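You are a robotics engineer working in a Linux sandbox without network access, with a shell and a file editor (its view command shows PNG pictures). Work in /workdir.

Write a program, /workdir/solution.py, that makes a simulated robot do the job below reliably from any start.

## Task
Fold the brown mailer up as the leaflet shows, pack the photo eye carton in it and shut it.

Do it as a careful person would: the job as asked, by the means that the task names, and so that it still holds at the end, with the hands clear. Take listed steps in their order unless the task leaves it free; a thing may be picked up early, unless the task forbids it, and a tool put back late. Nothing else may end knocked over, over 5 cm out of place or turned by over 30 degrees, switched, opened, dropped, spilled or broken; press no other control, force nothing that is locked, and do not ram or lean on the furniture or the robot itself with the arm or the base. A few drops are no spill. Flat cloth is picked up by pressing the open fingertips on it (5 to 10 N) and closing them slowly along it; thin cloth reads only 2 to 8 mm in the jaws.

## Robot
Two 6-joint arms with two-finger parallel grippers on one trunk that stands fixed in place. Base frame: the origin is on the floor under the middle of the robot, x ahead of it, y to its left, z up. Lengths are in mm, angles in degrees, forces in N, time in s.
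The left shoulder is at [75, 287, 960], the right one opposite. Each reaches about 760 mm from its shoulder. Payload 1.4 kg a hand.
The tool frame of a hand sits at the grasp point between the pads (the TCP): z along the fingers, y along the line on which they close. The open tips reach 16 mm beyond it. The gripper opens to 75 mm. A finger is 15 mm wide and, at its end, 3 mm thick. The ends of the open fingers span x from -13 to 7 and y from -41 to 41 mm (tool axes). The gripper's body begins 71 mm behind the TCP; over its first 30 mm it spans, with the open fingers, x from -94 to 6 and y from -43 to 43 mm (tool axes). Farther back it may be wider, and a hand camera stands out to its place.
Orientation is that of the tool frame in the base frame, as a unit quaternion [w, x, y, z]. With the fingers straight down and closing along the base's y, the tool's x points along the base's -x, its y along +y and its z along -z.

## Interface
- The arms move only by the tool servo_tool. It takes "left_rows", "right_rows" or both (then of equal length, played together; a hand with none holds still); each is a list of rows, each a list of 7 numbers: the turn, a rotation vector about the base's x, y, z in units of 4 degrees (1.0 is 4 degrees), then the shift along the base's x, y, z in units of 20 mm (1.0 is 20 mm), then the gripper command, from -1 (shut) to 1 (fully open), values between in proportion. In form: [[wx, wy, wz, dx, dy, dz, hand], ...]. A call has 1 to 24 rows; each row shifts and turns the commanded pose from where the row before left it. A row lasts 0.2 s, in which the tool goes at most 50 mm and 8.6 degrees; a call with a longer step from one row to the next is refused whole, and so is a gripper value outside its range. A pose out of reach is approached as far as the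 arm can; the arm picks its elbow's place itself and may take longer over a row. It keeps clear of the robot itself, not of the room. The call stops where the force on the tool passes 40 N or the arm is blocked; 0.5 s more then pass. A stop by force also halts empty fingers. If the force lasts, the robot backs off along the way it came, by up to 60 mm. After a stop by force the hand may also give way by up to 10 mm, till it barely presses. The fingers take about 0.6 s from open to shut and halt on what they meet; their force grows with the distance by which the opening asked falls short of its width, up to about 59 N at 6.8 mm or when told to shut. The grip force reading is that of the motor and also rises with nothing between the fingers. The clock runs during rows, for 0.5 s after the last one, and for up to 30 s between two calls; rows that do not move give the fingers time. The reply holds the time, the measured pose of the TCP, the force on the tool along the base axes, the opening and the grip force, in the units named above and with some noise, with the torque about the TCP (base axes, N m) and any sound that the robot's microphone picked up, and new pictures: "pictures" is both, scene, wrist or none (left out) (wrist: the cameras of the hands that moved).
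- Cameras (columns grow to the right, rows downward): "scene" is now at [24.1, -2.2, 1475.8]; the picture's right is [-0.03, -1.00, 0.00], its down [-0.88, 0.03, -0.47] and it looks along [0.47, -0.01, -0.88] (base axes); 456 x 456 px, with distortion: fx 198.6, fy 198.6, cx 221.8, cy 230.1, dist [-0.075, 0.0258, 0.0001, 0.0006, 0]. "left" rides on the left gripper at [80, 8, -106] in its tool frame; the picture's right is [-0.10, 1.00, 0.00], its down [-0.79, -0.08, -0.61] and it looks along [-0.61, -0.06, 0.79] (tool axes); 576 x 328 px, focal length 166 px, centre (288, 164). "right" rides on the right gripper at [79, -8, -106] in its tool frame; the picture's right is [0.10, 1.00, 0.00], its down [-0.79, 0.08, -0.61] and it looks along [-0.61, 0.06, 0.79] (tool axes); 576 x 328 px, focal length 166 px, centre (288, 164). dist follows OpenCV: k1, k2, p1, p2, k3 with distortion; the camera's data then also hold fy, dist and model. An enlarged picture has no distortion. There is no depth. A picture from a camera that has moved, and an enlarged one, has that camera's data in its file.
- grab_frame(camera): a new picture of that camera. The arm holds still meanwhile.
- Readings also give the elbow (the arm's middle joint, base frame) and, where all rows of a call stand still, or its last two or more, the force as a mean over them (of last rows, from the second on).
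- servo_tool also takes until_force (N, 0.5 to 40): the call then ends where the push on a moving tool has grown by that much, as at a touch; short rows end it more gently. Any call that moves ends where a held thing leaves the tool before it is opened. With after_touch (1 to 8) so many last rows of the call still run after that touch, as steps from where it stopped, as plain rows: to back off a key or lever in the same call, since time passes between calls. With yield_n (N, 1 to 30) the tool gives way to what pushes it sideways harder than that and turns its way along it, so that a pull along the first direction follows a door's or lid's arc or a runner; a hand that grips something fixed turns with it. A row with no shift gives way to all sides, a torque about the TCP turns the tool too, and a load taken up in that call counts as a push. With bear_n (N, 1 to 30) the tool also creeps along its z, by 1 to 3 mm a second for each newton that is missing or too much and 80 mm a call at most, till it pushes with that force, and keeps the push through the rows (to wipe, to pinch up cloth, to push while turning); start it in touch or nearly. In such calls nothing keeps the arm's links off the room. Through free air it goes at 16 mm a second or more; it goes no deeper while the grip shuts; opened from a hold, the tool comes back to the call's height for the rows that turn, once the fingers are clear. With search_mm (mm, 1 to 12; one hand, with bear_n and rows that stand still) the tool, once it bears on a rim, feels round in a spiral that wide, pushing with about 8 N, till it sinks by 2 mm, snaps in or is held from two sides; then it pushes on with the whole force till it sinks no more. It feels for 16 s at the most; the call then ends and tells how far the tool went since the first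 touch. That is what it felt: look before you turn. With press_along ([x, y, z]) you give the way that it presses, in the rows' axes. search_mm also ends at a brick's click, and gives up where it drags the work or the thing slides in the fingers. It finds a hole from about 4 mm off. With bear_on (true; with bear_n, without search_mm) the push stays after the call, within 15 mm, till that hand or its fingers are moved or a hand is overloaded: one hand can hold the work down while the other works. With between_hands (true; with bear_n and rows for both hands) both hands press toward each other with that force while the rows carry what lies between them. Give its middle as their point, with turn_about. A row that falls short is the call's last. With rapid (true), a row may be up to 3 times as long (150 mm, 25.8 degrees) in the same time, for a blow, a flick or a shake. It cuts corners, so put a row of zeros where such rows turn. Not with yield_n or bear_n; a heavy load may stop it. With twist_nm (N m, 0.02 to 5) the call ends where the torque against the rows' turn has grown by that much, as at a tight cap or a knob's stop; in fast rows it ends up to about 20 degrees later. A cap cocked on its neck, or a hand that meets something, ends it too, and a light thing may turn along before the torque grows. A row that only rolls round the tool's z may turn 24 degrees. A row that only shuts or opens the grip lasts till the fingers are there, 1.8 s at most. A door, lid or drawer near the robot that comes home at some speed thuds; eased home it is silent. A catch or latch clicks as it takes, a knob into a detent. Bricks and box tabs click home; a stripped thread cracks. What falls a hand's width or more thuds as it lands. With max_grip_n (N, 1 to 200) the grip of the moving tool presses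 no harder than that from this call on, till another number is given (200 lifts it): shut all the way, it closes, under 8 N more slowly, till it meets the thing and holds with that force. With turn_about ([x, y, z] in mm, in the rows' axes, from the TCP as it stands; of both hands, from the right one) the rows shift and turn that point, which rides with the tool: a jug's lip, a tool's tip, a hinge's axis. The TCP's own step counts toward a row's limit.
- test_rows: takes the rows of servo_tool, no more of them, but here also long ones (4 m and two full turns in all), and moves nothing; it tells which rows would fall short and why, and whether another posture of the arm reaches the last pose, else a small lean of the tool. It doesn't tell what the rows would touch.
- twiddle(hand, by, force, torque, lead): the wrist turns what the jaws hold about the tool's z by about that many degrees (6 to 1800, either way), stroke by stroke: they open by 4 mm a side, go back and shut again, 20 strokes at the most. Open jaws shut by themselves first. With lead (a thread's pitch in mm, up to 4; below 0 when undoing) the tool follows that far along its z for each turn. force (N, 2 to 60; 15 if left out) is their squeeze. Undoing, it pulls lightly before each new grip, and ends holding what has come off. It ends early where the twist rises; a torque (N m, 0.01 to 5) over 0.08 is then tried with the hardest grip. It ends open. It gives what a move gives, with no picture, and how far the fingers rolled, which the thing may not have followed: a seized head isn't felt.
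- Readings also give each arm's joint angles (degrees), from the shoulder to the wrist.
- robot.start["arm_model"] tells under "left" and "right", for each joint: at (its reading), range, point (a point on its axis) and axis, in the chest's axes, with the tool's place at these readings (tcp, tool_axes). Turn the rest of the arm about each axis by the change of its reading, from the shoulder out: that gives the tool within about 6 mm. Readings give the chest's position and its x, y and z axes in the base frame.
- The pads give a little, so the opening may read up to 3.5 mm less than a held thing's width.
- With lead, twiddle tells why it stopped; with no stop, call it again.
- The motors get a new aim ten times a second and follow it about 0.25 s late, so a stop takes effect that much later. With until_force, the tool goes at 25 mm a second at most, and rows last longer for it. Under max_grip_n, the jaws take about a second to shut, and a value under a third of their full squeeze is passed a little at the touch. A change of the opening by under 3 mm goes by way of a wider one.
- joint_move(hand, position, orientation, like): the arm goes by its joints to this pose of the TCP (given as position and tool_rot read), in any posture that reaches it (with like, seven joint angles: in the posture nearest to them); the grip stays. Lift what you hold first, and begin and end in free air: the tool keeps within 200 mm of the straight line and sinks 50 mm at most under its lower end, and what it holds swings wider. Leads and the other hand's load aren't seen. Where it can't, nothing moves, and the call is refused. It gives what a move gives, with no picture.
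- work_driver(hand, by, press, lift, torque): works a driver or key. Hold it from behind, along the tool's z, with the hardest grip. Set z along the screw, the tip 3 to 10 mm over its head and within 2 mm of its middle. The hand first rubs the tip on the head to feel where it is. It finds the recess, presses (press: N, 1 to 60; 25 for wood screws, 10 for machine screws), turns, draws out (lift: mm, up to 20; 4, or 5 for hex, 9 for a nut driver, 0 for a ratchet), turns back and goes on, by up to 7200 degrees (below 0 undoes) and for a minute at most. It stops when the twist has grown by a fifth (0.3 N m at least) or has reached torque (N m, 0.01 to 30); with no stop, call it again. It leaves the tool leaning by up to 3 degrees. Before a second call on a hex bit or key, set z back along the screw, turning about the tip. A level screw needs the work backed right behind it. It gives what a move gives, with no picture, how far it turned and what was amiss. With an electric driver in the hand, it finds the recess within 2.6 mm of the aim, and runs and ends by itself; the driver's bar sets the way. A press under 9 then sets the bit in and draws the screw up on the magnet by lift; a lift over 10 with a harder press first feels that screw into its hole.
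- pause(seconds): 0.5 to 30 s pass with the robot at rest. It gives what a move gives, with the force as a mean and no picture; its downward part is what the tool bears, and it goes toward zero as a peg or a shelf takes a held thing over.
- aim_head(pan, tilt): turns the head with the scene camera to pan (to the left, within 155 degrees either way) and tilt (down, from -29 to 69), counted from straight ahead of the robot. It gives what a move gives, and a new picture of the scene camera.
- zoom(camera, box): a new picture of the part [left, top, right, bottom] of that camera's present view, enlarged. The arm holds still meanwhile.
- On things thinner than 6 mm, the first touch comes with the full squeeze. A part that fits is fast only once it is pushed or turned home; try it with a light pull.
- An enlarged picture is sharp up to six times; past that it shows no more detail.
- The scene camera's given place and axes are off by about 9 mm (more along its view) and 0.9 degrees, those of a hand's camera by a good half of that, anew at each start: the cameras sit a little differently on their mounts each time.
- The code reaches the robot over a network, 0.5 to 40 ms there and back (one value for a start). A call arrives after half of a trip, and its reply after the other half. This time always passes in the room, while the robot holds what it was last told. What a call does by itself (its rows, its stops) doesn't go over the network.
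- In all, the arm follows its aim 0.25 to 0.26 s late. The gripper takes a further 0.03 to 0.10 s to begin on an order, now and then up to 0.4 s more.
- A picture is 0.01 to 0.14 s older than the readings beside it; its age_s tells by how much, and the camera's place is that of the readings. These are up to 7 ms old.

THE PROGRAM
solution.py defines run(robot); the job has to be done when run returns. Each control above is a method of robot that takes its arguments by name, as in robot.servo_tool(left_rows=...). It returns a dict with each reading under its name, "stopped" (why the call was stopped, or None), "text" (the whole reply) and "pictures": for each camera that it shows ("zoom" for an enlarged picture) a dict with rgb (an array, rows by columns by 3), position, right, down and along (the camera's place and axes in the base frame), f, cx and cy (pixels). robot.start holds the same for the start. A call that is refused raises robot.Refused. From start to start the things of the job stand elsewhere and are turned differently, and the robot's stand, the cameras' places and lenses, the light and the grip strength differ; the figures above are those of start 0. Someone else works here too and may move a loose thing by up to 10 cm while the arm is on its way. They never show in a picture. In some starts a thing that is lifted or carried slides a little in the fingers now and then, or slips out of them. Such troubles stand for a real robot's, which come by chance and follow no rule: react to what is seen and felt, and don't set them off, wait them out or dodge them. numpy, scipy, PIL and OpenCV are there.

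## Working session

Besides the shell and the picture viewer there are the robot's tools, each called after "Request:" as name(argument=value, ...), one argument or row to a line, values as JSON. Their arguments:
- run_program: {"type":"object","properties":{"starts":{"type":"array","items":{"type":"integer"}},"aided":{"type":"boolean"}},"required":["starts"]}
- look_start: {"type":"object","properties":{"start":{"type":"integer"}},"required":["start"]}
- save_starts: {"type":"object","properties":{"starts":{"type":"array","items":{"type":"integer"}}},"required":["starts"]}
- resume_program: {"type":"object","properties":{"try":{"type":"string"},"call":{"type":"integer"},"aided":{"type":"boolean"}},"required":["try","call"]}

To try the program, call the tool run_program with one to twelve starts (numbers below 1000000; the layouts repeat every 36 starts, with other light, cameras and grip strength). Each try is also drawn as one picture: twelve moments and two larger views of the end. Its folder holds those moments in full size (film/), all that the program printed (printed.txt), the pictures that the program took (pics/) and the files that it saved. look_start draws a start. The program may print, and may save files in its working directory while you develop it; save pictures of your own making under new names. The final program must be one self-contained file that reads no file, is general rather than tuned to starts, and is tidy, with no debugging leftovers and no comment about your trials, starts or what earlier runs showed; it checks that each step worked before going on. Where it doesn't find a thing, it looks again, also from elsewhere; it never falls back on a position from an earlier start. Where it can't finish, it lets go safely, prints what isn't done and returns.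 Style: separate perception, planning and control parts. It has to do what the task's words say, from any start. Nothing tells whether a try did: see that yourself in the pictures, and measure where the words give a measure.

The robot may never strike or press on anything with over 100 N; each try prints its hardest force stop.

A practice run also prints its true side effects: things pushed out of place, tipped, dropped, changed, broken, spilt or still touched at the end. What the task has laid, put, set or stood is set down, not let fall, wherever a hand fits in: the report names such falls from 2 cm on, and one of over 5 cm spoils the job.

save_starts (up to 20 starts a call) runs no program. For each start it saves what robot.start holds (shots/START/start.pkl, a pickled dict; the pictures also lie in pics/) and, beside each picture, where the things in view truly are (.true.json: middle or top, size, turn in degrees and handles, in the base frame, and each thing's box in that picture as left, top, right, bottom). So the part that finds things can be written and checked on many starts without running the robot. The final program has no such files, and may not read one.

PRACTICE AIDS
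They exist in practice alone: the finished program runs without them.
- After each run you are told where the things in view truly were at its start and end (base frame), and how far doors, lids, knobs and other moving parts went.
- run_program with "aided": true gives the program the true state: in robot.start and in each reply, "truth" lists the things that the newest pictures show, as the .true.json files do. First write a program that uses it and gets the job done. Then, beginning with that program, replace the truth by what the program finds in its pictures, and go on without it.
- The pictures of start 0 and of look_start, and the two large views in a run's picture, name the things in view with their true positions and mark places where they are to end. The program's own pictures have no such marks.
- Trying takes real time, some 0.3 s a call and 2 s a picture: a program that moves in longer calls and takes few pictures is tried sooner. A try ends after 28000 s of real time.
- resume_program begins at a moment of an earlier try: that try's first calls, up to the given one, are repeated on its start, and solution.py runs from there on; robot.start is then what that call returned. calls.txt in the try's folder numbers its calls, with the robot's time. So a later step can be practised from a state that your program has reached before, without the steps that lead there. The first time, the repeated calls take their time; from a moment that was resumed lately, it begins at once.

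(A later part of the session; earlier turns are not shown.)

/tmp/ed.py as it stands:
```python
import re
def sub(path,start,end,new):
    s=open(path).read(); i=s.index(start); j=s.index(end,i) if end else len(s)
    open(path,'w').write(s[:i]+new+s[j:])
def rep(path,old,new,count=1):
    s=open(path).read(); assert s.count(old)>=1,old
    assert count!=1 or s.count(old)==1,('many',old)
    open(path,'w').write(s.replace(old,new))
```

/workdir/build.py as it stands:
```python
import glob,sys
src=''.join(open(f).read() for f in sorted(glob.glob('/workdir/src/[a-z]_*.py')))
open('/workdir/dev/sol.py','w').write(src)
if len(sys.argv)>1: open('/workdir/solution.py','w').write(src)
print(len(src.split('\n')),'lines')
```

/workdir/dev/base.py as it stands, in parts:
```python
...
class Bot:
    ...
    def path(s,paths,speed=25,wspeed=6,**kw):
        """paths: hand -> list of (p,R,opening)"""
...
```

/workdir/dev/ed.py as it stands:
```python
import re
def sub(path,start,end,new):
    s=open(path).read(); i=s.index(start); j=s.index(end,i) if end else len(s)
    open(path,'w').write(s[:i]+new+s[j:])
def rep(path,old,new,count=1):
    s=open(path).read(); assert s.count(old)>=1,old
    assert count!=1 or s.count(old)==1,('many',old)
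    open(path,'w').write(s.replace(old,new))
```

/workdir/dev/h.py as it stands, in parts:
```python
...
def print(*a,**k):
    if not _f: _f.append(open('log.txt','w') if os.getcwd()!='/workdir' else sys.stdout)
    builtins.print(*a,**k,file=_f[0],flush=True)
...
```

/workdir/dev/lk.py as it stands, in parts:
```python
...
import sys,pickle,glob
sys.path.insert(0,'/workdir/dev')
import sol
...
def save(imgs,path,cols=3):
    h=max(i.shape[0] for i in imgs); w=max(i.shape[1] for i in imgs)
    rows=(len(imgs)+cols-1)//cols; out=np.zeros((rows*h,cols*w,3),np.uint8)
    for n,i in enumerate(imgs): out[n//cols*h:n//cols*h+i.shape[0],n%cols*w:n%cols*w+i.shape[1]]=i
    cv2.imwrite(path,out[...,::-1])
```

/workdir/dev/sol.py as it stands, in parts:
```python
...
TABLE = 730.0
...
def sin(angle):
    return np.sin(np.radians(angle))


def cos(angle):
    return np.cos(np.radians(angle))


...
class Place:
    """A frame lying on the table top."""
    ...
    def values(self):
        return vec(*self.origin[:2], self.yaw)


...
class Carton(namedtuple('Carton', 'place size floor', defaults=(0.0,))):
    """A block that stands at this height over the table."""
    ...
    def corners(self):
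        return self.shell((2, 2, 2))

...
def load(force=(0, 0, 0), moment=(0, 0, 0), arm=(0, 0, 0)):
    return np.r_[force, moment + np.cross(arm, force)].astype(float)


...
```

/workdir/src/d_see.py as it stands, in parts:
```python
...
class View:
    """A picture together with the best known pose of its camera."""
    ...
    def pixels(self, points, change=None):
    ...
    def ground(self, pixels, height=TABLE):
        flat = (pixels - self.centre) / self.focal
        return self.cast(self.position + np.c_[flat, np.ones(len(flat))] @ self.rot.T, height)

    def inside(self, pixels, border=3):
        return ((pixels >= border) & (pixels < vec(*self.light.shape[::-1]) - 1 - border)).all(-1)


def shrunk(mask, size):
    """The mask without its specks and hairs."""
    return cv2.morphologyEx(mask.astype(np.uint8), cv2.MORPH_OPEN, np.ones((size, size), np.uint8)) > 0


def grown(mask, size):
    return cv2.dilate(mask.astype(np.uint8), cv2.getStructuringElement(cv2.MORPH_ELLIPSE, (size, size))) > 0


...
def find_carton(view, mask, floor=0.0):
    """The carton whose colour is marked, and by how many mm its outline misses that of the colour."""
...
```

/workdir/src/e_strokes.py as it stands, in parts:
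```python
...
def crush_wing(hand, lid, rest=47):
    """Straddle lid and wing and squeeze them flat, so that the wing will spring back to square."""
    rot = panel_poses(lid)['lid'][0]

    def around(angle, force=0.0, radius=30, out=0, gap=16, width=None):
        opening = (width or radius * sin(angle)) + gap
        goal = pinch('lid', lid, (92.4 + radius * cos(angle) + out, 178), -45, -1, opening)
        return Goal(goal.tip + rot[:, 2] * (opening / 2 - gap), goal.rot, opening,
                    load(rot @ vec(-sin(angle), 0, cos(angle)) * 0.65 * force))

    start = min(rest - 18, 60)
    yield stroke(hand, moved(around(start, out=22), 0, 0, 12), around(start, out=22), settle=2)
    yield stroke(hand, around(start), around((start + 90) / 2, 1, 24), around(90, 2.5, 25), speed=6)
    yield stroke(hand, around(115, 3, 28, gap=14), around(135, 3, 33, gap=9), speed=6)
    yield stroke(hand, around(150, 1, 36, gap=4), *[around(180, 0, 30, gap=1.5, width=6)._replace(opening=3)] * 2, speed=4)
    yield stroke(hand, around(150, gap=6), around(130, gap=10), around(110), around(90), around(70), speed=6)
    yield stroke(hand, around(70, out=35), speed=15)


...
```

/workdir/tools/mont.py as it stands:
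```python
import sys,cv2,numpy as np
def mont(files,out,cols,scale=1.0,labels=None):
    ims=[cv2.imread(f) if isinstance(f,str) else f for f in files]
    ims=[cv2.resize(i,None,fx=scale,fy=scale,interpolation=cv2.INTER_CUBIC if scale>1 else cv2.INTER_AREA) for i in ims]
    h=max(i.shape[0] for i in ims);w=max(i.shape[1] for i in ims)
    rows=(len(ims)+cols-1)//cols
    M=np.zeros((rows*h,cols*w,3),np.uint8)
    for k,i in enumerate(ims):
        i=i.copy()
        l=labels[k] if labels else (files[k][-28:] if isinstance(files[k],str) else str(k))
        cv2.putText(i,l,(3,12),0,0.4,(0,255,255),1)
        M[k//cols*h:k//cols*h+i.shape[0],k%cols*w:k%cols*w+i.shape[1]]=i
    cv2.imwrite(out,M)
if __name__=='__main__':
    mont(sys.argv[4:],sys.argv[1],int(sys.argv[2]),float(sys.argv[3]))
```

```bash
cd /workdir; for d in $(ls -dt runs/* | head -2); do echo $d; cat $d/log.txt; done; cat src/d_see.py | sed -n '/^def find_carton/,$p'; sed -n '/^class View/,/^def /p' src/d_see.py
```

```text
runs/129_start0
== #342 fold_wing_l t0
#343 look lean_on 0.97 err[-0.4  0.8]0.2 mv[ 0. -1.]-0 
 #349 r [86.2 15.4 69.6] e [ 2.2 -0.6 -0.4] 0d o0.1 g45 f3 
 #350 r [84.9 16.7 60.2] e [0.9 0.7 0.2] 0d o0.1 g45 f5 B=85 dM[ 0.4 -0.8]-0
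 #352 r [85.4 14.8 58. ] e [ 1.4 -1.2 -2. ] 1d o0.1 g45 f10 B=85 dM[ 0.4 -0.8]-0
#354 look lean_on 0.97 err[-0.3  0.7]0.2 mv[ 0. -1.]-0 
#355 look fold_wing 0.98 err[-0.3  0.7]0.2 mv[ 0. -1.]-0 Lw0/?
 #358 l [130.1  70.4 143.3] e [-0.5  0.7 -0.3] 0d o49.8 g0 f4 
 #359 l [108.9  61.4 120.5] e [-0.5 -6.2 -2. ] 1d o49.8 g0 f3 B=85 dM[ 0.3 -0.7]-0
 #361 l [109.1  66.1 120.3] e [-0.3 -1.4 -2.2] 0d o2.0 g59 f6 B=85 dM[ 0.5 -1.1]0
 #364 l [ 79.   38.6 123.3] e [-1.  -2.1 -1.9] 1d o2.0 g60 f5 B=85 Lw=93 dM[ 0.6 -1.3]1
 #366 l [ 97.   43.5 122.8] e [-0.9 -2.  -1.9] 1d o2.0 g59 f5 B=85 Lw=56 dM[ 0.3 -1.4]1
 #368 l [117.2  24.9 158.7] e [ 1.2  2.2 -0.3] 0d o15.9 g0 f4 B=85 Lw=46 dM[ 0.3 -1.2]0
 #372 l [140.6  69.1 122.1] e [-0.   0.8 -0.4] 0d o30.0 g0 f4 
 #373 l [ 93.1  64.3 120. ] e [ 0.7  1.3 -2.9] 0d o41.0 g0 f8 B=85 Lw=70 dM[ 0.3 -1.4]1
 #375 l [ 76.   64.6 121. ] e [ 7.   4.2 -2.3] 1d o32.2 g0 f6 B=85 lid=-2 Lw=107 dM[ 0.6 -1.3]1
 #379 l [ 72.7  66.6 121.4] e [10.3  1.3 -1.3] 1d o3.4 g59 f5 B=85 Lw=172 dM[ 2.2 -0.9]0
 #381 l [104.6  62.4 120.7] e [ 1.9  0.9 -2.4] 1d o44.5 g0 f6 B=85 Lw=96 dM[ 2.3 -0.7]0
 #383 l [140.4  63.3 122.2] e [ 2.7  1.8 -0.9] 1d o44.5 g0 f6 B=85 Lw=96 dM[ 2.3 -0.7]0
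#386 look fold_wing 0.97 err[-0.4  1. ]-0.3 mv[ 2. -1.]0 Lw97/96
== #386 fold_wing_r t64
 #387 r [84.1 17.7 72.9] e [ 0.1  1.7 -0.1] 1d o0.1 g46 f3 B=85 Lw=96 dM[ 0.4 -1. ]0
 #389 r [171.8 -12.8 128.9] e [-2.2  1.2 -1.1] 1d o0.1 g45 f4 B=85 Lw=96 dM[ 0.4 -1. ]0
#392 look lean_on 0.96 err[-0.4  0.4]-0.1 mv[ 0. -0.]0 
 #397 l [90.2 14.5 66. ] e [ 1.2 -0.5 -1. ] 0d o0.0 g45 f4 
 #398 l [89.3 13.7 57.5] e [ 0.3 -1.3  0.5] 0d o0.0 g46 f3 B=85 Lw=96 dM[ 0.4 -0.8]0
 #400 l [90.9 13.4 54.1] e [ 1.9 -1.6 -2.9] 1d o0.0 g45 f17 B=85 Lw=96 dM[ 0.4 -0.8]0
#402 look lean_on 0.97 err[-0.5  0.7]-0.1 mv[ 0. -1.]0 
#403 look fold_wing 0.97 err[-0.5  0.7]-0.1 mv[ 0. -1.]0 Rw-1/?
 #407 r [129.4  69.4 143.8] e [-1.2 -0.3  0.2] 0d o49.7 g0 f3 
 #408 r [108.7  65.1 119.5] e [-0.7 -2.5 -3. ] 1d o49.7 g0 f2 B=85 Lw=96 dM[ 0.4 -0.7]-0
 #410 r [109.1  66.7 120.5] e [-0.3 -0.9 -2. ] 1d o2.1 g59 f3 B=85 Lw=96 dM[ 0.8 -1.2]-0
 #413 r [ 81.6  39.8 121.8] e [ 1.6 -1.1 -3.3] 1d o2.1 g60 f6 Lw=96 Rw=94 B=84 dM[ 0.8 -1.9]-0
 #415 r [ 98.9  44.2 121.4] e [ 1.1 -1.4 -3.3] 1d o2.2 g59 f5 B=85 Lw=96 Rw=55 dM[ 0.8 -1.9]-0
 #417 r [113.6  23.9 158.9] e [-2.4  1.2 -0. ] 0d o16.0 g0 f5 B=85 Lw=96 Rw=46 dM[ 0.5 -2. ]-0
 #421 r [140.7  68.8 122.8] e [0.  0.5 0.4] 0d o29.9 g0 f2 
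 #422 r [ 93.   61.6 121.1] e [ 0.6 -1.5 -1.8] 1d o41.1 g0 f5 B=85 Lw=96 Rw=77 dM[ 0.8 -1.9]-0
 #424 r [ 74.9  61.5 120.3] e [ 5.9  1.1 -2.9] 1d o32.8 g1 f7 lid=-2 Lw=95 Rw=110 B=83 dM[ 0.5 -1.9]-0
 #435 r [ 75.1  63.6 119.4] e [12.7 -1.8 -3.3] 2d o4.3 g7 f5 B=84 Lw=95 Rw=172 dM[ 0.1 -2.8]-1
 #437 r [103.6  61.  120.6] e [ 0.9 -0.6 -2.5] 0d o44.0 g0 f5 B=84 Lw=95 Rw=101 dM[ 0.1 -3. ]-1
 #439 r [139.   60.9 119.8] e [ 1.4 -0.7 -3.3] 1d o44.0 g0 f5 B=84 Lw=95 Rw=101 dM[ 0.1 -3. ]-1
#442 look fold_wing 0.95 err[-0.5  0.7]-0.0 mv[-0. -3.]-1 Rw102/101
== #442 halted
track 0.0
calls 442 real 148s cpu 7s sim 742s
runs/128_start14
== #190 raise_front t0
 #191 r [ 63.9 -52.   24.2] e [ 0.2  0.5 -0.4] 2d o2.3 g53 f11 F=101 dM[1.5 0.5]-0
 #193 r [ 63.1 -68.4  23. ] e [-0.5 -0.2  1.2] 3d o2.3 g53 f4 F=61 dM[1.7 0.5]-1
 #195 l [107.    6.2  93.5] e [ 7.  -5.8 -6.5] 2d o0.0 g0 f3 F=61 dM[1.9 0.2]-1
 #199 l [37.1 14.4 12.8] e [-0.9 -0.6 -1.2] 0d o0.0 g0 f3 
 #200 l [38.6 12.9  3.9] e [ 0.6 -2.1  1.9] 0d o0.1 g0 f9 F=61 dM[ 2.1 -0.1]-1
 #202 l [39.9  9.8  1.9] e [ 1.9 -5.2 -0.1] 1d o0.1 g1 f14 F=61 dM[ 2.3 -0.2]-1
 #204 r [ 64.4 -98.5  53.4] e [ 0.7 -5.7 -6.2] 3d o20.6 g0 f4 F=46 dM[ 2.1 -0.1]-1
 #211 r [  81.5 -101.7   23.9] e [ 1.5 -4.4 -5.2] 4d o0.2 g40 f3 
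 #218 r [ 80.  -55.1  46.3] e [ 0.  -1.7 -1.3] 0d o0.2 g41 f8 F=100 dM[ 2.3 -0. ]-1
 #225 r [ 79.6 -27.7  37. ] e [-0.4 -0.3 -0.2] 0d o0.2 g41 f8 F=133 dM[2.3 0.7]-0
#227 look raise_front 0.90 err[-1.   0.1]-0.2 mv[2. 1.]-0 F129/133
 #228 r [ 76.9 -25.   30.6] e [-1.6  0.3 -4.2] 3d o0.2 g40 f11 F=141 RF=-10 dM[ 1.2 -0.1]0
 #230 r [ 78.8 -22.8  25.4] e [ 0.2 -1.8 -4.9] 5d o0.2 g41 f17 F=148 RF=-29 dM[1.1 0. ]0
 #232 r [ 78.9 -22.1  23.6] e [ 0.3 -3.5 -3.5] 4d o0.2 g41 f22 F=150 RF=-38 dM[1.1 0. ]0
 #234 r [ 78.8 -26.9  24. ] e [ 0.3 -4.4 -8.1] 3d o0.2 g41 f6 F=148 RF=-40 dM[ 1.2 -0.1]0
 #236 r [ 81.6 -78.4  74.1] e [ 1.6 -7.1 -6.9] 4d o0.2 g41 f3 F=86 RF=-25 dM[ 1.2 -0.1]0
 #238 l [42.3 12.   7.5] e [ 4.3 -3.  -4.5] 1d o0.0 g0 f4 F=86 RF=-25 dM[ 1.2 -0.1]0
 #240 l [154.5  -4.8  85.7] e [ 4.5 -4.8 -4.3] 1d o0.0 g0 f2 F=86 RF=-25 dM[1.4 0. ]0
#243 look raise_front 0.91 err[-1.1  0.4]-0.3 mv[1. 0.]0 F82/? LF-24/-25 RF-23/-25
== #243 halted
track 2.0
calls 243 real 60s cpu 4s sim 374s
def find_carton(view, mask, floor=0.0):
    """The carton whose colour is marked, and by how many mm its outline misses that of the colour."""
    scale = (view.position[2] - TABLE) / view.focal[0]
    labels, count = ndimage.label(grown(mask, 2 * int(9 / scale) + 1))
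    areas = ndimage.sum(mask, labels, range(count + 1))
    if areas.max() * scale**2 < 250:
        return None, np.inf
    spots = np.argwhere(mask & (labels == areas.argmax()))[:, ::-1].astype(float)
    ground = view.ground(spots, TABLE + floor + 17)[:, :2].astype(np.float32)
    (x, y), (length, width), yaw = cv2.minAreaRect(ground)
    ways = np.array([cos(np.arange(0, 360, 10)), sin(np.arange(0, 360, 10))])
    extents, fits = (spots @ ways).max(0) + 0.8, []
    for size in Carton.SIZES:
        def misfit(values):
            corners = view.pixels(Carton(Place(*values), size, floor).corners())
            return ((corners @ ways).max(0) - extents) * scale

        fit = least_squares(misfit, (x, y, yaw + 90 * (width > length)), loss='soft_l1')
        fits.append((Carton(Place(*fit.x), size, floor), np.sqrt(np.mean(misfit(fit.x) ** 2))))
    return min(fits, key=lambda fit: fit[1])
class View:
    """A picture together with the best known pose of its camera."""

    def __init__(self, picture):
        self.rgb = picture['rgb']
        self.position = np.array(picture['position'], float)
        self.rot = axes(picture['along'], np.array(picture['right'], float))
        self.focal = vec(picture['f'], picture.get('fy') or picture['f'])
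        self.centre = vec(picture['cx'], picture['cy']) - 0.5
        self.dist = picture.get('dist')
        self.colours()

    def colours(self):
        """Balance the colours on the grey of the table, then mark card, cartons and gripper."""
        smooth = cv2.GaussianBlur(self.rgb.astype(np.float32), (0, 0), 0.7)
        light = smooth.mean(2)
        warmth = (smooth[..., 0] + 8) / (smooth[..., 2] + 8)
        bright = (light > 0.6 * np.percentile(light, 97)) & (smooth[..., 1] < 1.35 * smooth[..., 0])
        coolest = np.percentile(warmth[bright], 8)
        grey = np.median(smooth[bright & (warmth < 1.12 * coolest) & (warmth > 0.95 * coolest)], 0)
        tint = smooth / grey
        red, green, blue = tint.transpose(2, 0, 1)
        self.light, self.chroma = tint.mean(2), red - blue
        self.strength = self.chroma / (red + 0.05)
        hue = (green - blue) / np.maximum(self.chroma, 1e-3)
        self.yellow = shrunk((self.strength > 0.42) & (hue > 0.68) & (hue < 1.15), 2)
        self.green = shrunk((green - red > 0.18 * green) & (green > blue) & (self.light > 0.2), 2)
        self.brown = ((self.strength > 0.15) & (self.strength < 0.72) & (hue > 0.25) & (hue < 0.95)
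                      & (self.light > 0.12) & ~grown(self.yellow, 5))
        dark = (self.light < 0.56) & (self.strength < 0.15)
        self.hidden = shrunk(dark, 5) & grown(shrunk(dark & (self.light < 0.34), 4) | shrunk(dark, 25), 25)

    def hide(self, centres, radii):
        """Mark what lies behind these balls as hidden."""
        mask = self.hidden.astype(np.uint8)
        for pixel, depth, radius in zip(self.pixels(centres), self.depth(centres), radii):
            cv2.circle(mask, tuple(map(int, pixel)), int(self.focal[0] * radius / max(depth, 50)), 1, -1)
        self.hidden = (mask > 0) & ~shrunk(self.brown, 5)

    def nudge(self, change):
        self.position = self.position + change[:3]
        self.rot = from_rotvec(change[3:]) @ self.rot

    def depth(self, points):
        return (points - self.position) @ self.rot[:, 2]

    def pixels(self, points, change=None):
        position, rot = self.position, self.rot
        if change is not None:
            position, rot = position + change[:3], from_rotvec(change[3:]) @ rot
        seen = (np.asarray(points, float) - position) @ rot
        flat = seen[..., :2] / np.maximum(seen[..., 2:], 1.0)
        if self.dist is not None:
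            r2 = np.minimum((flat**2).sum(-1, keepdims=True), 4.0)
            flat = flat * (1 + self.dist[0] * r2 + self.dist[1] * r2**2)
        return self.centre + self.focal * flat

    def cast(self, points, height=TABLE):
        """Where the lines of sight through these points reach this height."""
        rays = points - self.position
        return self.position + rays * (height - self.position[2]) / rays[..., 2:]

    def ground(self, pixels, height=TABLE):
        flat = (pixels - self.centre) / self.focal
        return self.cast(self.position + np.c_[flat, np.ones(len(flat))] @ self.rot.T, height)

    def inside(self, pixels, border=3):
        return ((pixels >= border) & (pixels < vec(*self.light.shape[::-1]) - 1 - border)).all(-1)


def shrunk(mask, size):
```

```bash
cd /workdir; python3 - <<'E'
import sys; sys.path.insert(0,'/workdir/dev')
from ed import *
rep('src/e_strokes.py',"around(135, 3, 33, gap=9)","around(135, 3, 31, gap=9)")
rep('src/e_strokes.py',"around(150, 1, 36, gap=4), *[around(180, 0, 30,","around(150, 1, 32, gap=4), *[around(180, 0, 26,")
E
for s in 7 12 1 17 16; do echo "--- $s"; grep -E 'carton|transfer|places|Trouble|GAVE|!' runs/117_start$s/log.txt | grep -v click | cut -c1-150 | head -24; done; cat dev/lk.py | head -40; ls runs/117_start7/pics | head -5; ls runs/117_start7/pics | wc -l
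```

```text
--- 7
#5 carton find_carton [549. -65.  83.] 48 2.7 err[-3.7 12.7]4 z13 tilt0
#6 carton find_carton [563. -64.  78.] 26 0.7 err[ 0.6 -0.6]-0 z13 tilt0
places d196 1 sc(350,47,-48) wa(374,102,-60) le(398,-0,-66) ri(386,116,-102) li(386,37,-90) 1.0
Trouble in the step "crease the front and back walls": the front wall is not between the fingers.
#335 carton carton_is_packed [580. -75.  36.] 48 20.7 err[ -7.  -19.6]-42 z13 tilt0
#336 carton find_carton [570. -83.  78.] 48 17.0 err[-16.5 -12. ]-0 z13 tilt0
#337 carton find_carton [587. -79.  78.] 26 17.8 err[ -9.4 -27.9]-0 z13 tilt0
#338 carton find_carton [577. -78.  36.] 48 19.9 err[-10.3 -17.2]-42 z13 tilt0
#339 carton find_carton [587. -79.  78.] 26 17.9 err[ -9.6 -28.1]-0 z13 tilt0
#341 carton find_carton [579. -87.  22.] 48 20.6 err[-18.5 -21.7]-56 z13 tilt0
#342 carton find_carton [586. -83.  23.] 48 21.5 err[-13.3 -27.1]-56 z13 tilt0
#345 carton find_carton [569. -85.  65.] 26 13.3 err[-18.8 -11.4]-13 z13 tilt0
#346 carton find_carton [566. -73.  49.] 48 8.9 err[-7.7 -6. ]-29 z13 tilt0
Trouble in the step "pack the carton": the photo eye carton is not to be seen.
#351 carton carton_is_packed [568. -83.  78.] 48 17.4 err[-16.7  -9.6]-0 z13 tilt0
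#352 carton find_carton [571. -82.  78.] 48 17.1 err[-16.1 -12.3]-0 z13 tilt0
#353 carton find_carton [571. -82.  78.] 48 16.6 err[-16.  -12.1]-0 z13 tilt0
#354 carton find_carton [568. -84.  78.] 48 17.0 err[-17.7 -10.2]-0 z13 tilt0
#355 carton find_carton [587. -80.  78.] 26 18.1 err[-10.  -28.1]-0 z13 tilt0
#357 carton find_carton [578. -89.  16.] 48 20.2 err[-20.7 -20.9]-62 z13 tilt0
#358 carton find_carton [585. -86.  16.] 48 21.0 err[-16.7 -26.9]-62 z13 tilt0
#361 carton find_carton [573. -80.  62.] 26 13.1 err[-13.4 -14. ]-17 z13 tilt0
#362 carton find_carton [566. -73.  49.] 48 8.8 err[-7.8 -6.3]-29 z13 tilt0
Trouble in the step "pack the carton": the photo eye carton is not to be seen.
--- 12
#5 carton find_carton [ 526. -133.   71.] 48 1.9 err[  5.5 -13.4]0 z13 tilt0
#6 carton find_carton [ 539. -134.   70.] 26 0.8 err[ 1.5 -1.4]0 z13 tilt0
places d155 1 sc(338,-2,-48) wa(374,40,-60) le(470,-126,-78) ri(374,178,-90) li(398,14,-90) 0.0
places d155 0 sc(362,-36,-42) wa(434,-48,-60) le(410,-69,-72) ri(374,178,-90) li(398,14,-90) 0.8
#52 carton slide_carton [ 541. -133.   70.] 26 3.3 err[-0.   0.7]-0 z13 tilt0
#59 carton find_carton [ 538. -134.   70.] 26 0.8 err[ 2.1 -1.6]0 z13 tilt0
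places d155 1 sc(338,-2,-48) wa(374,40,-60) le(398,-51,-78) ri(374,178,-90) li(398,14,-90) 0.0
places d155 0 sc(362,-36,-42) wa(434,-48,-60) le(410,-69,-72) ri(374,178,-90) li(398,14,-90) 0.8
#61 carton slide_carton [ 541. -133.   70.] 26 1.7 err[0.1 1.2]-0 z13 tilt0
#68 carton find_carton [ 538. -134.   70.] 26 0.9 err[ 2.  -1.7]0 z13 tilt0
places d155 1 sc(338,-2,-48) wa(362,27,-60) le(386,-44,-72) ri(374,178,-90) li(398,14,-90) 0.0
places d155 0 sc(362,-36,-42) wa(434,-48,-60) le(410,-69,-72) ri(374,178,-90) li(398,14,-90) 0.8
#70 carton slide_carton [ 542. -132.   71.] 26 1.5 err[-1.   1.2]0 z13 tilt0
#77 carton find_carton [ 538. -134.   70.] 26 0.9 err[ 2.1 -1.5]0 z13 tilt0
places d155 1 sc(338,-2,-48) wa(374,40,-60) le(398,-51,-78) ri(374,178,-90) li(398,14,-90) 0.0
#341 carton carton_is_packed [ 548. -133.   19.] 26 10.3 err[-2.8  4.3]-50 z13 tilt0
#342 carton find_carton [ 534. -136.   65.] 48 5.9 err[ 4.9 -8.1]-4 z13 tilt0
#343 carton find_carton [ 534. -135.   66.] 48 5.8 err[ 4.5 -7.9]-4 z13 tilt0
transfer 0.8 back [ 0.1 -0.1  1. ] x [ 1.   0.  -0.1]
#348 carton reach_carton [ 542. -131.   69.] 26 2.8 err[-1.8 -2.1]-0 z13 tilt0
Trouble in the step "pack the carton": the carton is not between the fingers.
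#361 carton carton_is_packed [ 549. -131.   16.] 26 10.4 err[-4.1  4. ]-54 z13 tilt0
#362 carton find_carton [ 534. -136.   65.] 48 5.9 err[ 5.  -8.3]-4 z13 tilt0
#363 carton find_carton [ 534. -135.   66.] 48 5.9 err[ 4.5 -7.9]-4 z13 tilt0
--- 1
#5 carton find_carton [ 645. -165.   31.] 26 3.8 err[-2.3 -0.1]-1 z13 tilt0
#6 carton find_carton [ 647. -161.   33.] 26 0.7 err[1.2 1.4]1 z13 tilt0
places d243 1 sc(422,62,-65) wa(386,69,-53) le(410,41,-53) ri(410,153,-95) li(386,106,-89) 0.8
#307 carton carton_is_packed None None inf 
#308 carton find_carton [ 647. -162.   33.] 26 0.9 err[0.8 1.2]1 z13 tilt0
transfer 0.7 back [ 0.5 -0.1  0.9] x [ 0.9  0.1 -0.5]
#314 carton reach_carton [ 649. -159.   34.] 26 11.2 err[3.5 3.1]2 z13 tilt0
#316 carton find_carton [ 647. -162.   33.] 26 0.9 err[0.8 1.2]1 z13 tilt0
transfer 0.7 back [ 0.5 -0.1  0.9] x [ 0.9  0.1 -0.5]
#320 carton reach_carton [ 651. -158.   34.] 26 11.4 err[5.7 2.2]2 z13 tilt0
#322 carton find_carton [ 647. -162.   33.] 26 0.9 err[0.9 1.1]1 z13 tilt0
transfer 0.7 back [ 0.5 -0.1  0.9] x [ 0.9  0.1 -0.5]
#326 carton reach_carton [ 651. -158.   34.] 26 11.0 err[5.8 2.4]2 z13 tilt0
#328 carton find_carton [ 647. -162.   33.] 26 0.9 err[0.8 1.1]1 z13 tilt0
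transfer 0.7 back [ 0.5 -0.1  0.9] x [ 0.9  0.1 -0.5]
#332 carton reach_carton [ 650. -159.   34.] 26 10.7 err[4.8 1.7]2 z13 tilt0
#334 carton find_carton [ 647. -162.   33.] 26 0.9 err[0.8 1.1]1 z13 tilt0
transfer 0.7 back [ 0.5 -0.1  0.9] x [ 0.9  0.1 -0.5]
#340 carton reach_carton [ 651. -159.   33.] 26 10.5 err[5.8 1.4]1 z13 tilt0
Trouble in the step "pack the carton": the hand does not get at the carton.
#345 carton carton_is_packed None None inf 
#346 carton find_carton [ 647. -162.   33.] 26 0.9 err[0.8 1.2]1 z13 tilt0
transfer 0.7 back [ 0.5 -0.1  0.9] x [ 0.9  0.1 -0.5]
#352 carton reach_carton [ 651. -159.   33.] 26 10.7 err[5.4 2. ]1 z13 tilt0
--- 17
#5 carton find_carton [ 646. -140.   57.] 26 3.0 err[-5.4  2.1]-2 z13 tilt0
#6 carton find_carton [ 649. -138.   58.] 26 0.7 err[-2.  1.]-1 z13 tilt0
places d251 1 sc(386,84,-40) wa(410,84,-52) le(446,28,-58) ri(410,166,-94) li(398,108,-88) 1.0
Trouble in the step "stand the front wall up": the front wall does not stand.
#335 carton carton_is_packed None None inf 
#336 carton find_carton [ 648. -138.   58.] 26 0.8 err[-2.1  1.2]-1 z13 tilt0
transfer 0.3 back [ 0.5 -0.1  0.9] x [ 0.9  0.1 -0.5]
#340 carton reach_carton [ 673. -123.   63.] 26 2.5 err[ 23.2 -12. ]4 z13 tilt0
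#342 carton find_carton [ 648. -138.   58.] 26 0.7 err[-2.4  1.2]-1 z13 tilt0
transfer 0.3 back [ 0.5 -0.1  0.9] x [ 0.9  0.1 -0.5]
#348 carton reach_carton [ 656. -134.   59.] 26 2.5 err[ 5.3 -2.7]0 z13 tilt0
   #352 ! stopped in row 1 (right hand): the force on the tool passed its limit at 40 N (the readings are from after the
   #353 ! stopped in row 7 (right hand): the force on the tool passed its limit at 40 N (the readings are from after the
Trouble in the step "pack the carton": the arm was stopped: stopped in row 7 (right hand): the force on the tool passed its limit at 40 N (the reading
   #355 ! stopped in row 9 (right hand): the force on the tool passed its limit at 40 N (the readings are from after the
   #356 ! stopped in row 8 (right hand): the force on the tool passed its limit at 40 N (the readings are from after the
   #357 ! stopped in row 8 (right hand): the force on the tool passed its limit at 40 N (the readings are from after the
   #358 ! stopped in row 7 (right hand): the force on the tool passed its limit at 40 N (the readings are from after the
#363 carton carton_is_packed None None inf 
#364 carton find_carton [ 638. -131.   53.] 26 0.7 err[-1.8  0.3]-1 z13 tilt0
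transfer 0.3 back [ 0.5 -0.1  0.9] x [ 0.9  0.1 -0.5]
#368 carton reach_carton [ 641. -128.   54.] 26 3.0 err[2.1 0.3]1 z13 tilt0
#390 carton carton_is_packed [402.  87.  86.] 26 1.8 err[ 0.6 -1.9]-1 z16 tilt0
Trouble in the step "fold the left wing": the wing sticks out.
--- 16
#5 carton find_carton [ 525. -138.  140.] 26 1.9 err[2.4 3.9]0 z13 tilt0
#6 carton find_carton [ 529. -136.  140.] 26 0.8 err[ 0.5 -0.1]0 z13 tilt0
places d200 1 sc(350,53,-40) wa(398,118,-58) le(458,-22,-58) ri(398,144,-100) li(398,42,-88) 0.3
places d200 0 sc(386,19,-40) wa(410,57,-58) le(434,-16,-64) ri(422,121,-100) li(398,42,-88) 1.3
#52 carton slide_carton [ 534. -132.  137.] 26 2.5 err[-0.9 -6.4]-3 z13 tilt0
#59 carton find_carton [ 529. -136.  140.] 26 0.9 err[0.8 0.5]0 z13 tilt0
places d200 1 sc(350,53,-40) wa(398,118,-58) le(470,-1,-64) ri(398,144,-100) li(398,42,-88) 0.3
places d200 0 sc(386,19,-40) wa(410,57,-58) le(434,-16,-64) ri(422,121,-100) li(398,42,-88) 1.3
#61 carton slide_carton [ 534. -131.  136.] 26 3.1 err[-0.2 -7.4]-3 z13 tilt0
#68 carton find_carton [ 529. -137.  140.] 26 0.9 err[0.7 0.5]0 z13 tilt0
places d200 1 sc(350,53,-40) wa(398,118,-58) le(470,-1,-64) ri(398,144,-100) li(398,42,-88) 0.3
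places d200 0 sc(386,19,-40) wa(410,57,-58) le(434,-16,-64) ri(422,121,-100) li(398,42,-88) 1.3
#70 carton slide_carton [ 534. -130.  136.] 26 3.1 err[ 0.8 -7.8]-3 z13 tilt0
#77 carton find_carton [ 529. -137.  140.] 26 0.8 err[0.6 0.5]0 z13 tilt0
places d200 1 sc(350,53,-40) wa(398,118,-58) le(470,-1,-64) ri(398,144,-100) li(398,42,-88) 0.3
   #220 ! heard: thud
#298 carton carton_is_packed None None inf 
#299 carton find_carton None None inf 
#300 carton find_carton [ 279. -153.   88.] 48 30.8 err[119.5 285.6]12 z-706 tilt90
#301 carton find_carton [ 282. -187.  112.] 48 27.7 err[ 87.4 274.1]36 z-706 tilt90
#303 carton find_carton [ 265. -134.  112.] 48 32.0 err[134.1 304.4]36 z-706 tilt90
#304 carton find_carton [ 265. -131.  111.] 48 32.1 err[136.9 304.3]35 z-706 tilt90
#307 carton find_carton [ 282. -215.  111.] 48 34.4 err[ 60.1 267.1]36 z-706 tilt90
#308 carton find_carton [ 281. -213.  104.] 48 31.1 err[ 61.7 268.9]29 z-706 tilt90
"""offline access to saved looks"""
import sys,pickle,glob
sys.path.insert(0,'/workdir/dev')
import sol
from sol import *
from h import AB
def loadlooks(pattern):
    out=[]
    for f in sorted(glob.glob(f'/workdir/runs/{pattern}/looks.pkl')):
        with open(f,'rb') as fh:
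            while True:
                try: d=pickle.load(fh)
                except EOFError: break
                d['run']=f.split('/')[-2]; out.append(d)
    return out
def view_of(d):
    pic={**d['pic'],'rgb':cv2.imdecode(d['pic']['rgb'],1)}
    v=View(pic); v.position=d['position']; v.rot=d['rot']
    old=np.unpackbits(d['hidden'])[:v.light.size].reshape(v.light.shape)>0
    v.hidden=old&~(shrunk((v.light<0.56)&(v.strength<0.15),5)&~v.hidden) if d['run']<'112' else old
    return v
def mk(t): return Mailer(Place(*t[0]),dict(t[1]))
def draw(v,m,img=None,col=(255,0,0),k=1):
    img=cv2.resize(v.rgb,None,fx=k,fy=k,interpolation=cv2.INTER_CUBIC) if img is None else img
    for face in card_faces(m)[::2]:
        cv2.polylines(img,[np.round(((v.pixels(face)+0.5)*k-0.5)*16).astype(np.int32)],True,col,1,cv2.LINE_AA,4)
    return img
def save(imgs,path,cols=3):
    h=max(i.shape[0] for i in imgs); w=max(i.shape[1] for i in imgs)
    rows=(len(imgs)+cols-1)//cols; out=np.zeros((rows*h,cols*w,3),np.uint8)
    for n,i in enumerate(imgs): out[n//cols*h:n//cols*h+i.shape[0],n%cols*w:n%cols*w+i.shape[1]]=i
    cv2.imwrite(path,out[...,::-1])
000_left.json
000_left.png
000_right.json
000_right.png
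000_scene.json
220
```

```bash
cd /workdir; for s in 1 17 12 7; do ls runs/117_start$s/pics | grep -E 'right.png' | tail -n +11 | head -4 | tr '\n' ' '; echo; done; python3 - <<'E'
import glob
for s,ns in ((7,(336,345)),(12,(342,348)),(1,(314,)),(17,(340,))):
    L=[l.split() for l in open(f'/workdir/runs/117_start{s}/calls.txt')]
    k=0;m={}
    for l in L:
        if l[3] in('zoom','grab_frame','aim_head'): k+=1; m[int(l[0])]=k
    print(s,[(n,glob.glob(f'/workdir/runs/117_start{s}/pics/{m[n]:03d}_*.png')) for n in ns])
E
```

```text
358_right.png 364_right.png 370_right.png 377_right.png 
385_right.png 393_right.png 414_right.png 
134_right.png 138_right.png 141_right.png 386_right.png 

7 [(336, ['/workdir/runs/117_start7/pics/064_zoom.png']), (345, ['/workdir/runs/117_start7/pics/073_zoom.png'])]
12 [(342, []), (348, [])]
1 [(314, ['/workdir/runs/117_start1/pics/056_right.png'])]
17 [(340, [])]
```

```bash
cd /workdir; ls runs/117_start7/pics | grep png | tr '\n' ' ' | cut -c1-1500; echo; cat runs/117_start7/pics/064_zoom.json | head -c 600; ls runs/117_start12/pics | grep png | tr '\n' ' ' | cut -c1-1500;
```

```text
000_left.png 000_right.png 000_scene.png 002_zoom.png 003_zoom.png 004_zoom.png 005_zoom.png 006_zoom.png 010_left.png 013_left.png 017_left.png 022_left.png 025_left.png 029_left.png 032_zoom.png 036_right.png 039_right.png 043_right.png 048_right.png 051_right.png 055_right.png 059_zoom.png 060_zoom.png 064_zoom.png 073_zoom.png 074_zoom.png 078_left.png 082_left.png 085_left.png 089_zoom.png 093_right.png 097_right.png 100_right.png 104_zoom.png 120_zoom.png 125_zoom.png 140_zoom.png 147_zoom.png 148_zoom.png 149_zoom.png 150_zoom.png 152_zoom.png 160_zoom.png 161_zoom.png 178_zoom.png 182_zoom.png 198_zoom.png 217_zoom.png 239_zoom.png 249_zoom.png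 250_zoom.png 258_zoom.png 263_zoom.png 279_zoom.png 283_zoom.png 310_zoom.png 319_zoom.png 323_zoom.png 330_zoom.png 334_zoom.png 347_zoom.png 350_zoom.png 371_zoom.png 375_zoom.png 379_zoom.png 380_zoom.png 381_zoom.png 382_zoom.png 383_zoom.png 384_zoom.png 385_scene.png 386_zoom.png 387_zoom.png 388_scene.png 389_scene.png 390_zoom.png 391_zoom.png 392_scene.png 393_zoom.png 394_zoom.png 395_zoom.png 396_zoom.png 397_zoom.png 398_zoom.png 399_zoom.png 400_zoom.png 401_scene.png 402_zoom.png 403_zoom.png 404_scene.png 405_scene.png 406_zoom.png 407_zoom.png 408_scene.png 409_zoom.png 410_zoom.png 411_zoom.png 412_zoom.png 413_zoom.png 414_zoom.png 415_zoom.png 416_zoom.png 417_scene.png 418_zoom.png 419_zoom.png 420_scene.png 421_scene.png 422_zoom.png 423_zoom.png 424_scene.png 

{"position": [14.7, 0.3, 1468.2], "right": [0.0039, -1.0, 0.0], "down": [-0.9321, -0.0037, -0.3623], "along": [0.3623, 0.0014, -0.9321], "f": 804.3, "cx": 368.1, "cy": 342.1, "age_s": 0.043}000_left.png 000_right.png 000_scene.png 002_zoom.png 003_zoom.png 004_zoom.png 005_zoom.png 006_zoom.png 010_left.png 014_left.png 017_left.png 022_left.png 025_left.png 029_left.png 032_zoom.png 036_right.png 039_right.png 043_right.png 048_right.png 051_right.png 055_right.png 059_zoom.png 062_right.png 070_zoom.png 073_right.png 081_zoom.png 084_right.png 092_zoom.png 093_zoom.png 096_zoom.png 105_zoom.png 106_zoom.png 108_zoom.png 116_zoom.png 117_zoom.png 121_left.png 124_left.png 127_left.png 131_zoom.png 134_right.png 138_right.png 141_right.png 144_zoom.png 163_zoom.png 167_zoom.png 180_zoom.png 181_zoom.png 182_zoom.png 183_zoom.png 202_zoom.png 222_zoom.png 232_zoom.png 233_zoom.png 241_zoom.png 244_zoom.png 261_zoom.png 264_zoom.png 291_zoom.png 300_zoom.png 305_zoom.png 312_zoom.png 316_zoom.png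 336_zoom.png 340_zoom.png 368_zoom.png 373_zoom.png 378_zoom.png 379_zoom.png 380_zoom.png 381_zoom.png 386_right.png 393_zoom.png 396_zoom.png 397_zoom.png 398_zoom.png 399_zoom.png 400_zoom.png 401_zoom.png 406_right.png 413_zoom.png 416_zoom.png 417_zoom.png 418_zoom.png 419_zoom.png 420_zoom.png 421_zoom.png 425_right.png 431_zoom.png 
```

```bash
cd /workdir; python3 tools/mont.py v/a.png 3 0.65 runs/117_start7/pics/380_zoom.png runs/117_start12/pics/381_zoom.png runs/117_start1/pics/358_right.png runs/117_start17/pics/385_right.png runs/117_start12/pics/386_right.png runs/117_start12/pics/393_zoom.png
```

```text
(no output)
```

View /workdir/v/a.png

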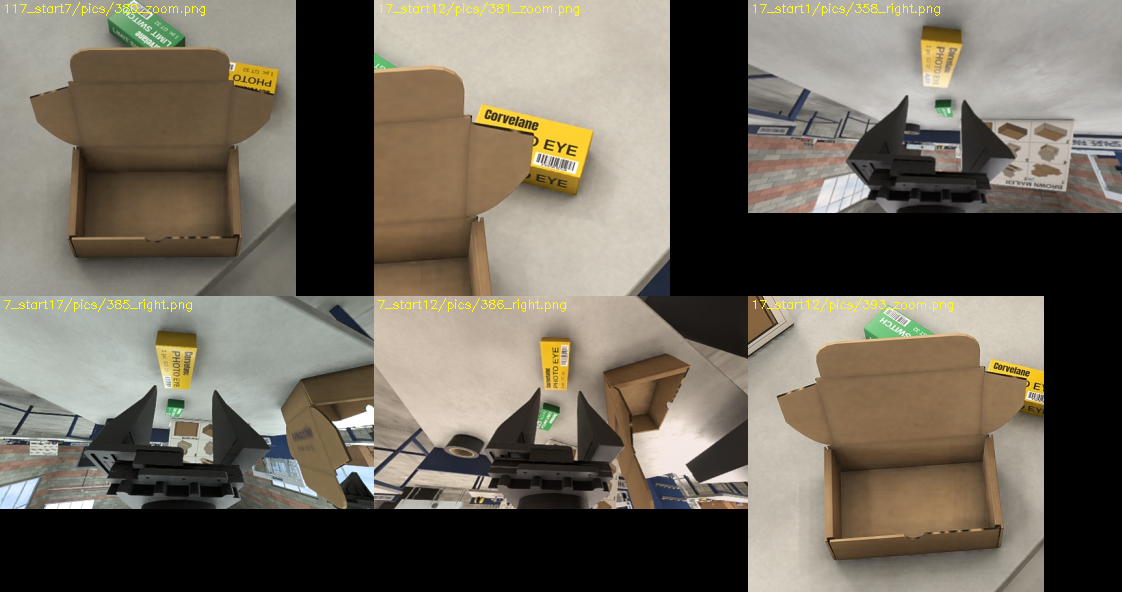

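```bash
cd /workdir; cat > /tmp/e.py <<'E'
import sys; sys.path.insert(0,'/workdir/dev')
from ed import *
sub('src/d_see.py','def find_carton(',None,'''def find_carton(view, mask, floor=0.0):
    """The carton whose colour is marked, and by how many mm its outline misses that of the colour."""
    scale = (view.position[2] - TABLE) / view.focal[0]
    labels, count = ndimage.label(grown(mask, 2 * int(9 / scale) + 1))
    areas = ndimage.sum(mask, labels, range(count + 1))
    if areas.max() * scale**2 < 250:
        return None, np.inf
    spots = np.argwhere(mask & (labels == areas.argmax()))[:, ::-1].astype(float)
    (x, y), _, yaw = cv2.minAreaRect(view.ground(spots, TABLE + floor + 17)[:, :2].astype(np.float32))
    ways = np.array([cos(np.arange(0, 360, 10)), sin(np.arange(0, 360, 10))])
    extents, outermost = (spots @ ways).max(0) + 0.8, spots[(spots @ ways).argmax(0)]
    # Where the colour ends at card, at a hand or at the picture's rim, the carton may go on unseen.
    cover = grown(shrunk(view.brown, 5) | view.hidden, 13)
    cut = cover[tuple(outermost[:, ::-1].astype(int).T)] | ~view.inside(outermost)
    fits = []
    for (size, doubt), twist in product(zip(Carton.SIZES, (0, 1.5)), (0, 45, 90, 135)):
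        def misfit(values):
            excess = (view.pixels(Carton(Place(*values), size, floor).corners()) @ ways).max(0) - extents
            return np.where(cut & (excess > 0), 0.06, 1) * excess * scale

        fit = least_squares(misfit, (x, y, yaw + twist), loss='soft_l1')
        fits.append((Carton(Place(*fit.x), size, floor), np.sqrt(np.mean(misfit(fit.x) ** 2)) + doubt))
    return min(fits, key=lambda fit: fit[1])
''')
E
python3 /tmp/e.py; python3 build.py; cat > dev/tcart.py <<'E'
import sys,json; sys.path.insert(0,'/workdir/dev')
from lk import *
imgs=[]
for a in sys.argv[1:]:
    fl=3.0 if a.endswith('+') else 0; a=a.rstrip('+')
    r,n=a.split(':'); f=glob.glob(f'/workdir/runs/{r}/pics/{n}_*.png')[0]
    pic=json.load(open(f[:-3]+'json')); pic['rgb']=cv2.imread(f)[...,::-1].copy()
    v=View(pic); c,miss=find_carton(v,v.yellow,fl); print(a,c and c.place.values().round(1),c and c.size,round(miss,1))
    img=v.rgb.copy(); img[v.yellow]=(img[v.yellow]*0.5+(0,0,120)).astype(np.uint8)
    if c:
        P=v.pixels(c.corners()); cv2.polylines(img,[cv2.convexHull(P.astype(np.int32))],True,(255,0,0),1)
        m=P.mean(0).astype(int); h=int(max(np.ptp(P,axis=0).max()*0.8,40)); img=cv2.copyMakeBorder(img,400,400,400,400,0)[m[1]+400-h:m[1]+400+h,m[0]+400-h:m[0]+400+h]
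    imgs.append(cv2.resize(img,(240,240)))
save(imgs,'/workdir/v/a.png',5)
E
python3 dev/tcart.py 117_start7:006 117_start7:380 117_start7:381 117_start7:379 117_start12:006 117_start12:381 117_start12:393 117_start1:358 117_start1:364 117_start17:385 117_start12:386 117_start12:005 117_start7:005 117_start7:390 117_start7:387
```

```text
2273 lines
117_start7:006 [563.  -65.1  78.1] (95, 48, 26) 0.5
117_start7:380 [538.3 -78.6 164.1] (95, 48, 26) 2.4
117_start7:381 [538.2 -78.6 164. ] (95, 48, 26) 2.4
117_start7:379 [538.3 -78.5 164.1] (95, 48, 26) 2.4
117_start12:006 [ 542.9 -141.1   70.4] (95, 48, 26) 0.6
117_start12:381 [ 546.4 -142.4  248.5] (95, 48, 26) 0.6
117_start12:393 [ 544.9 -140.    67.1] (95, 48, 26) 0.7
117_start1:358 [ 654.8 -145.1   43.3] (95, 48, 26) 6.6
117_start1:364 [ 658.5 -143.8  223.5] (95, 48, 26) 6.6
117_start17:385 [ 678.3 -120.9   70.5] (95, 48, 26) 5.6
117_start12:386 [ 532.3 -116.4   71.2] (95, 48, 26) 2.9
117_start12:005 [ 538.5 -143.3  250.4] (95, 48, 26) 1.2
117_start7:005 [553.2 -66.8  92.2] (95, 48, 26) 1.8
117_start7:390 [548.5 -62.5  89.2] (95, 48, 26) 2.5
117_start7:387 [559.1 -66.4 259.6] (95, 48, 26) 1.6
```

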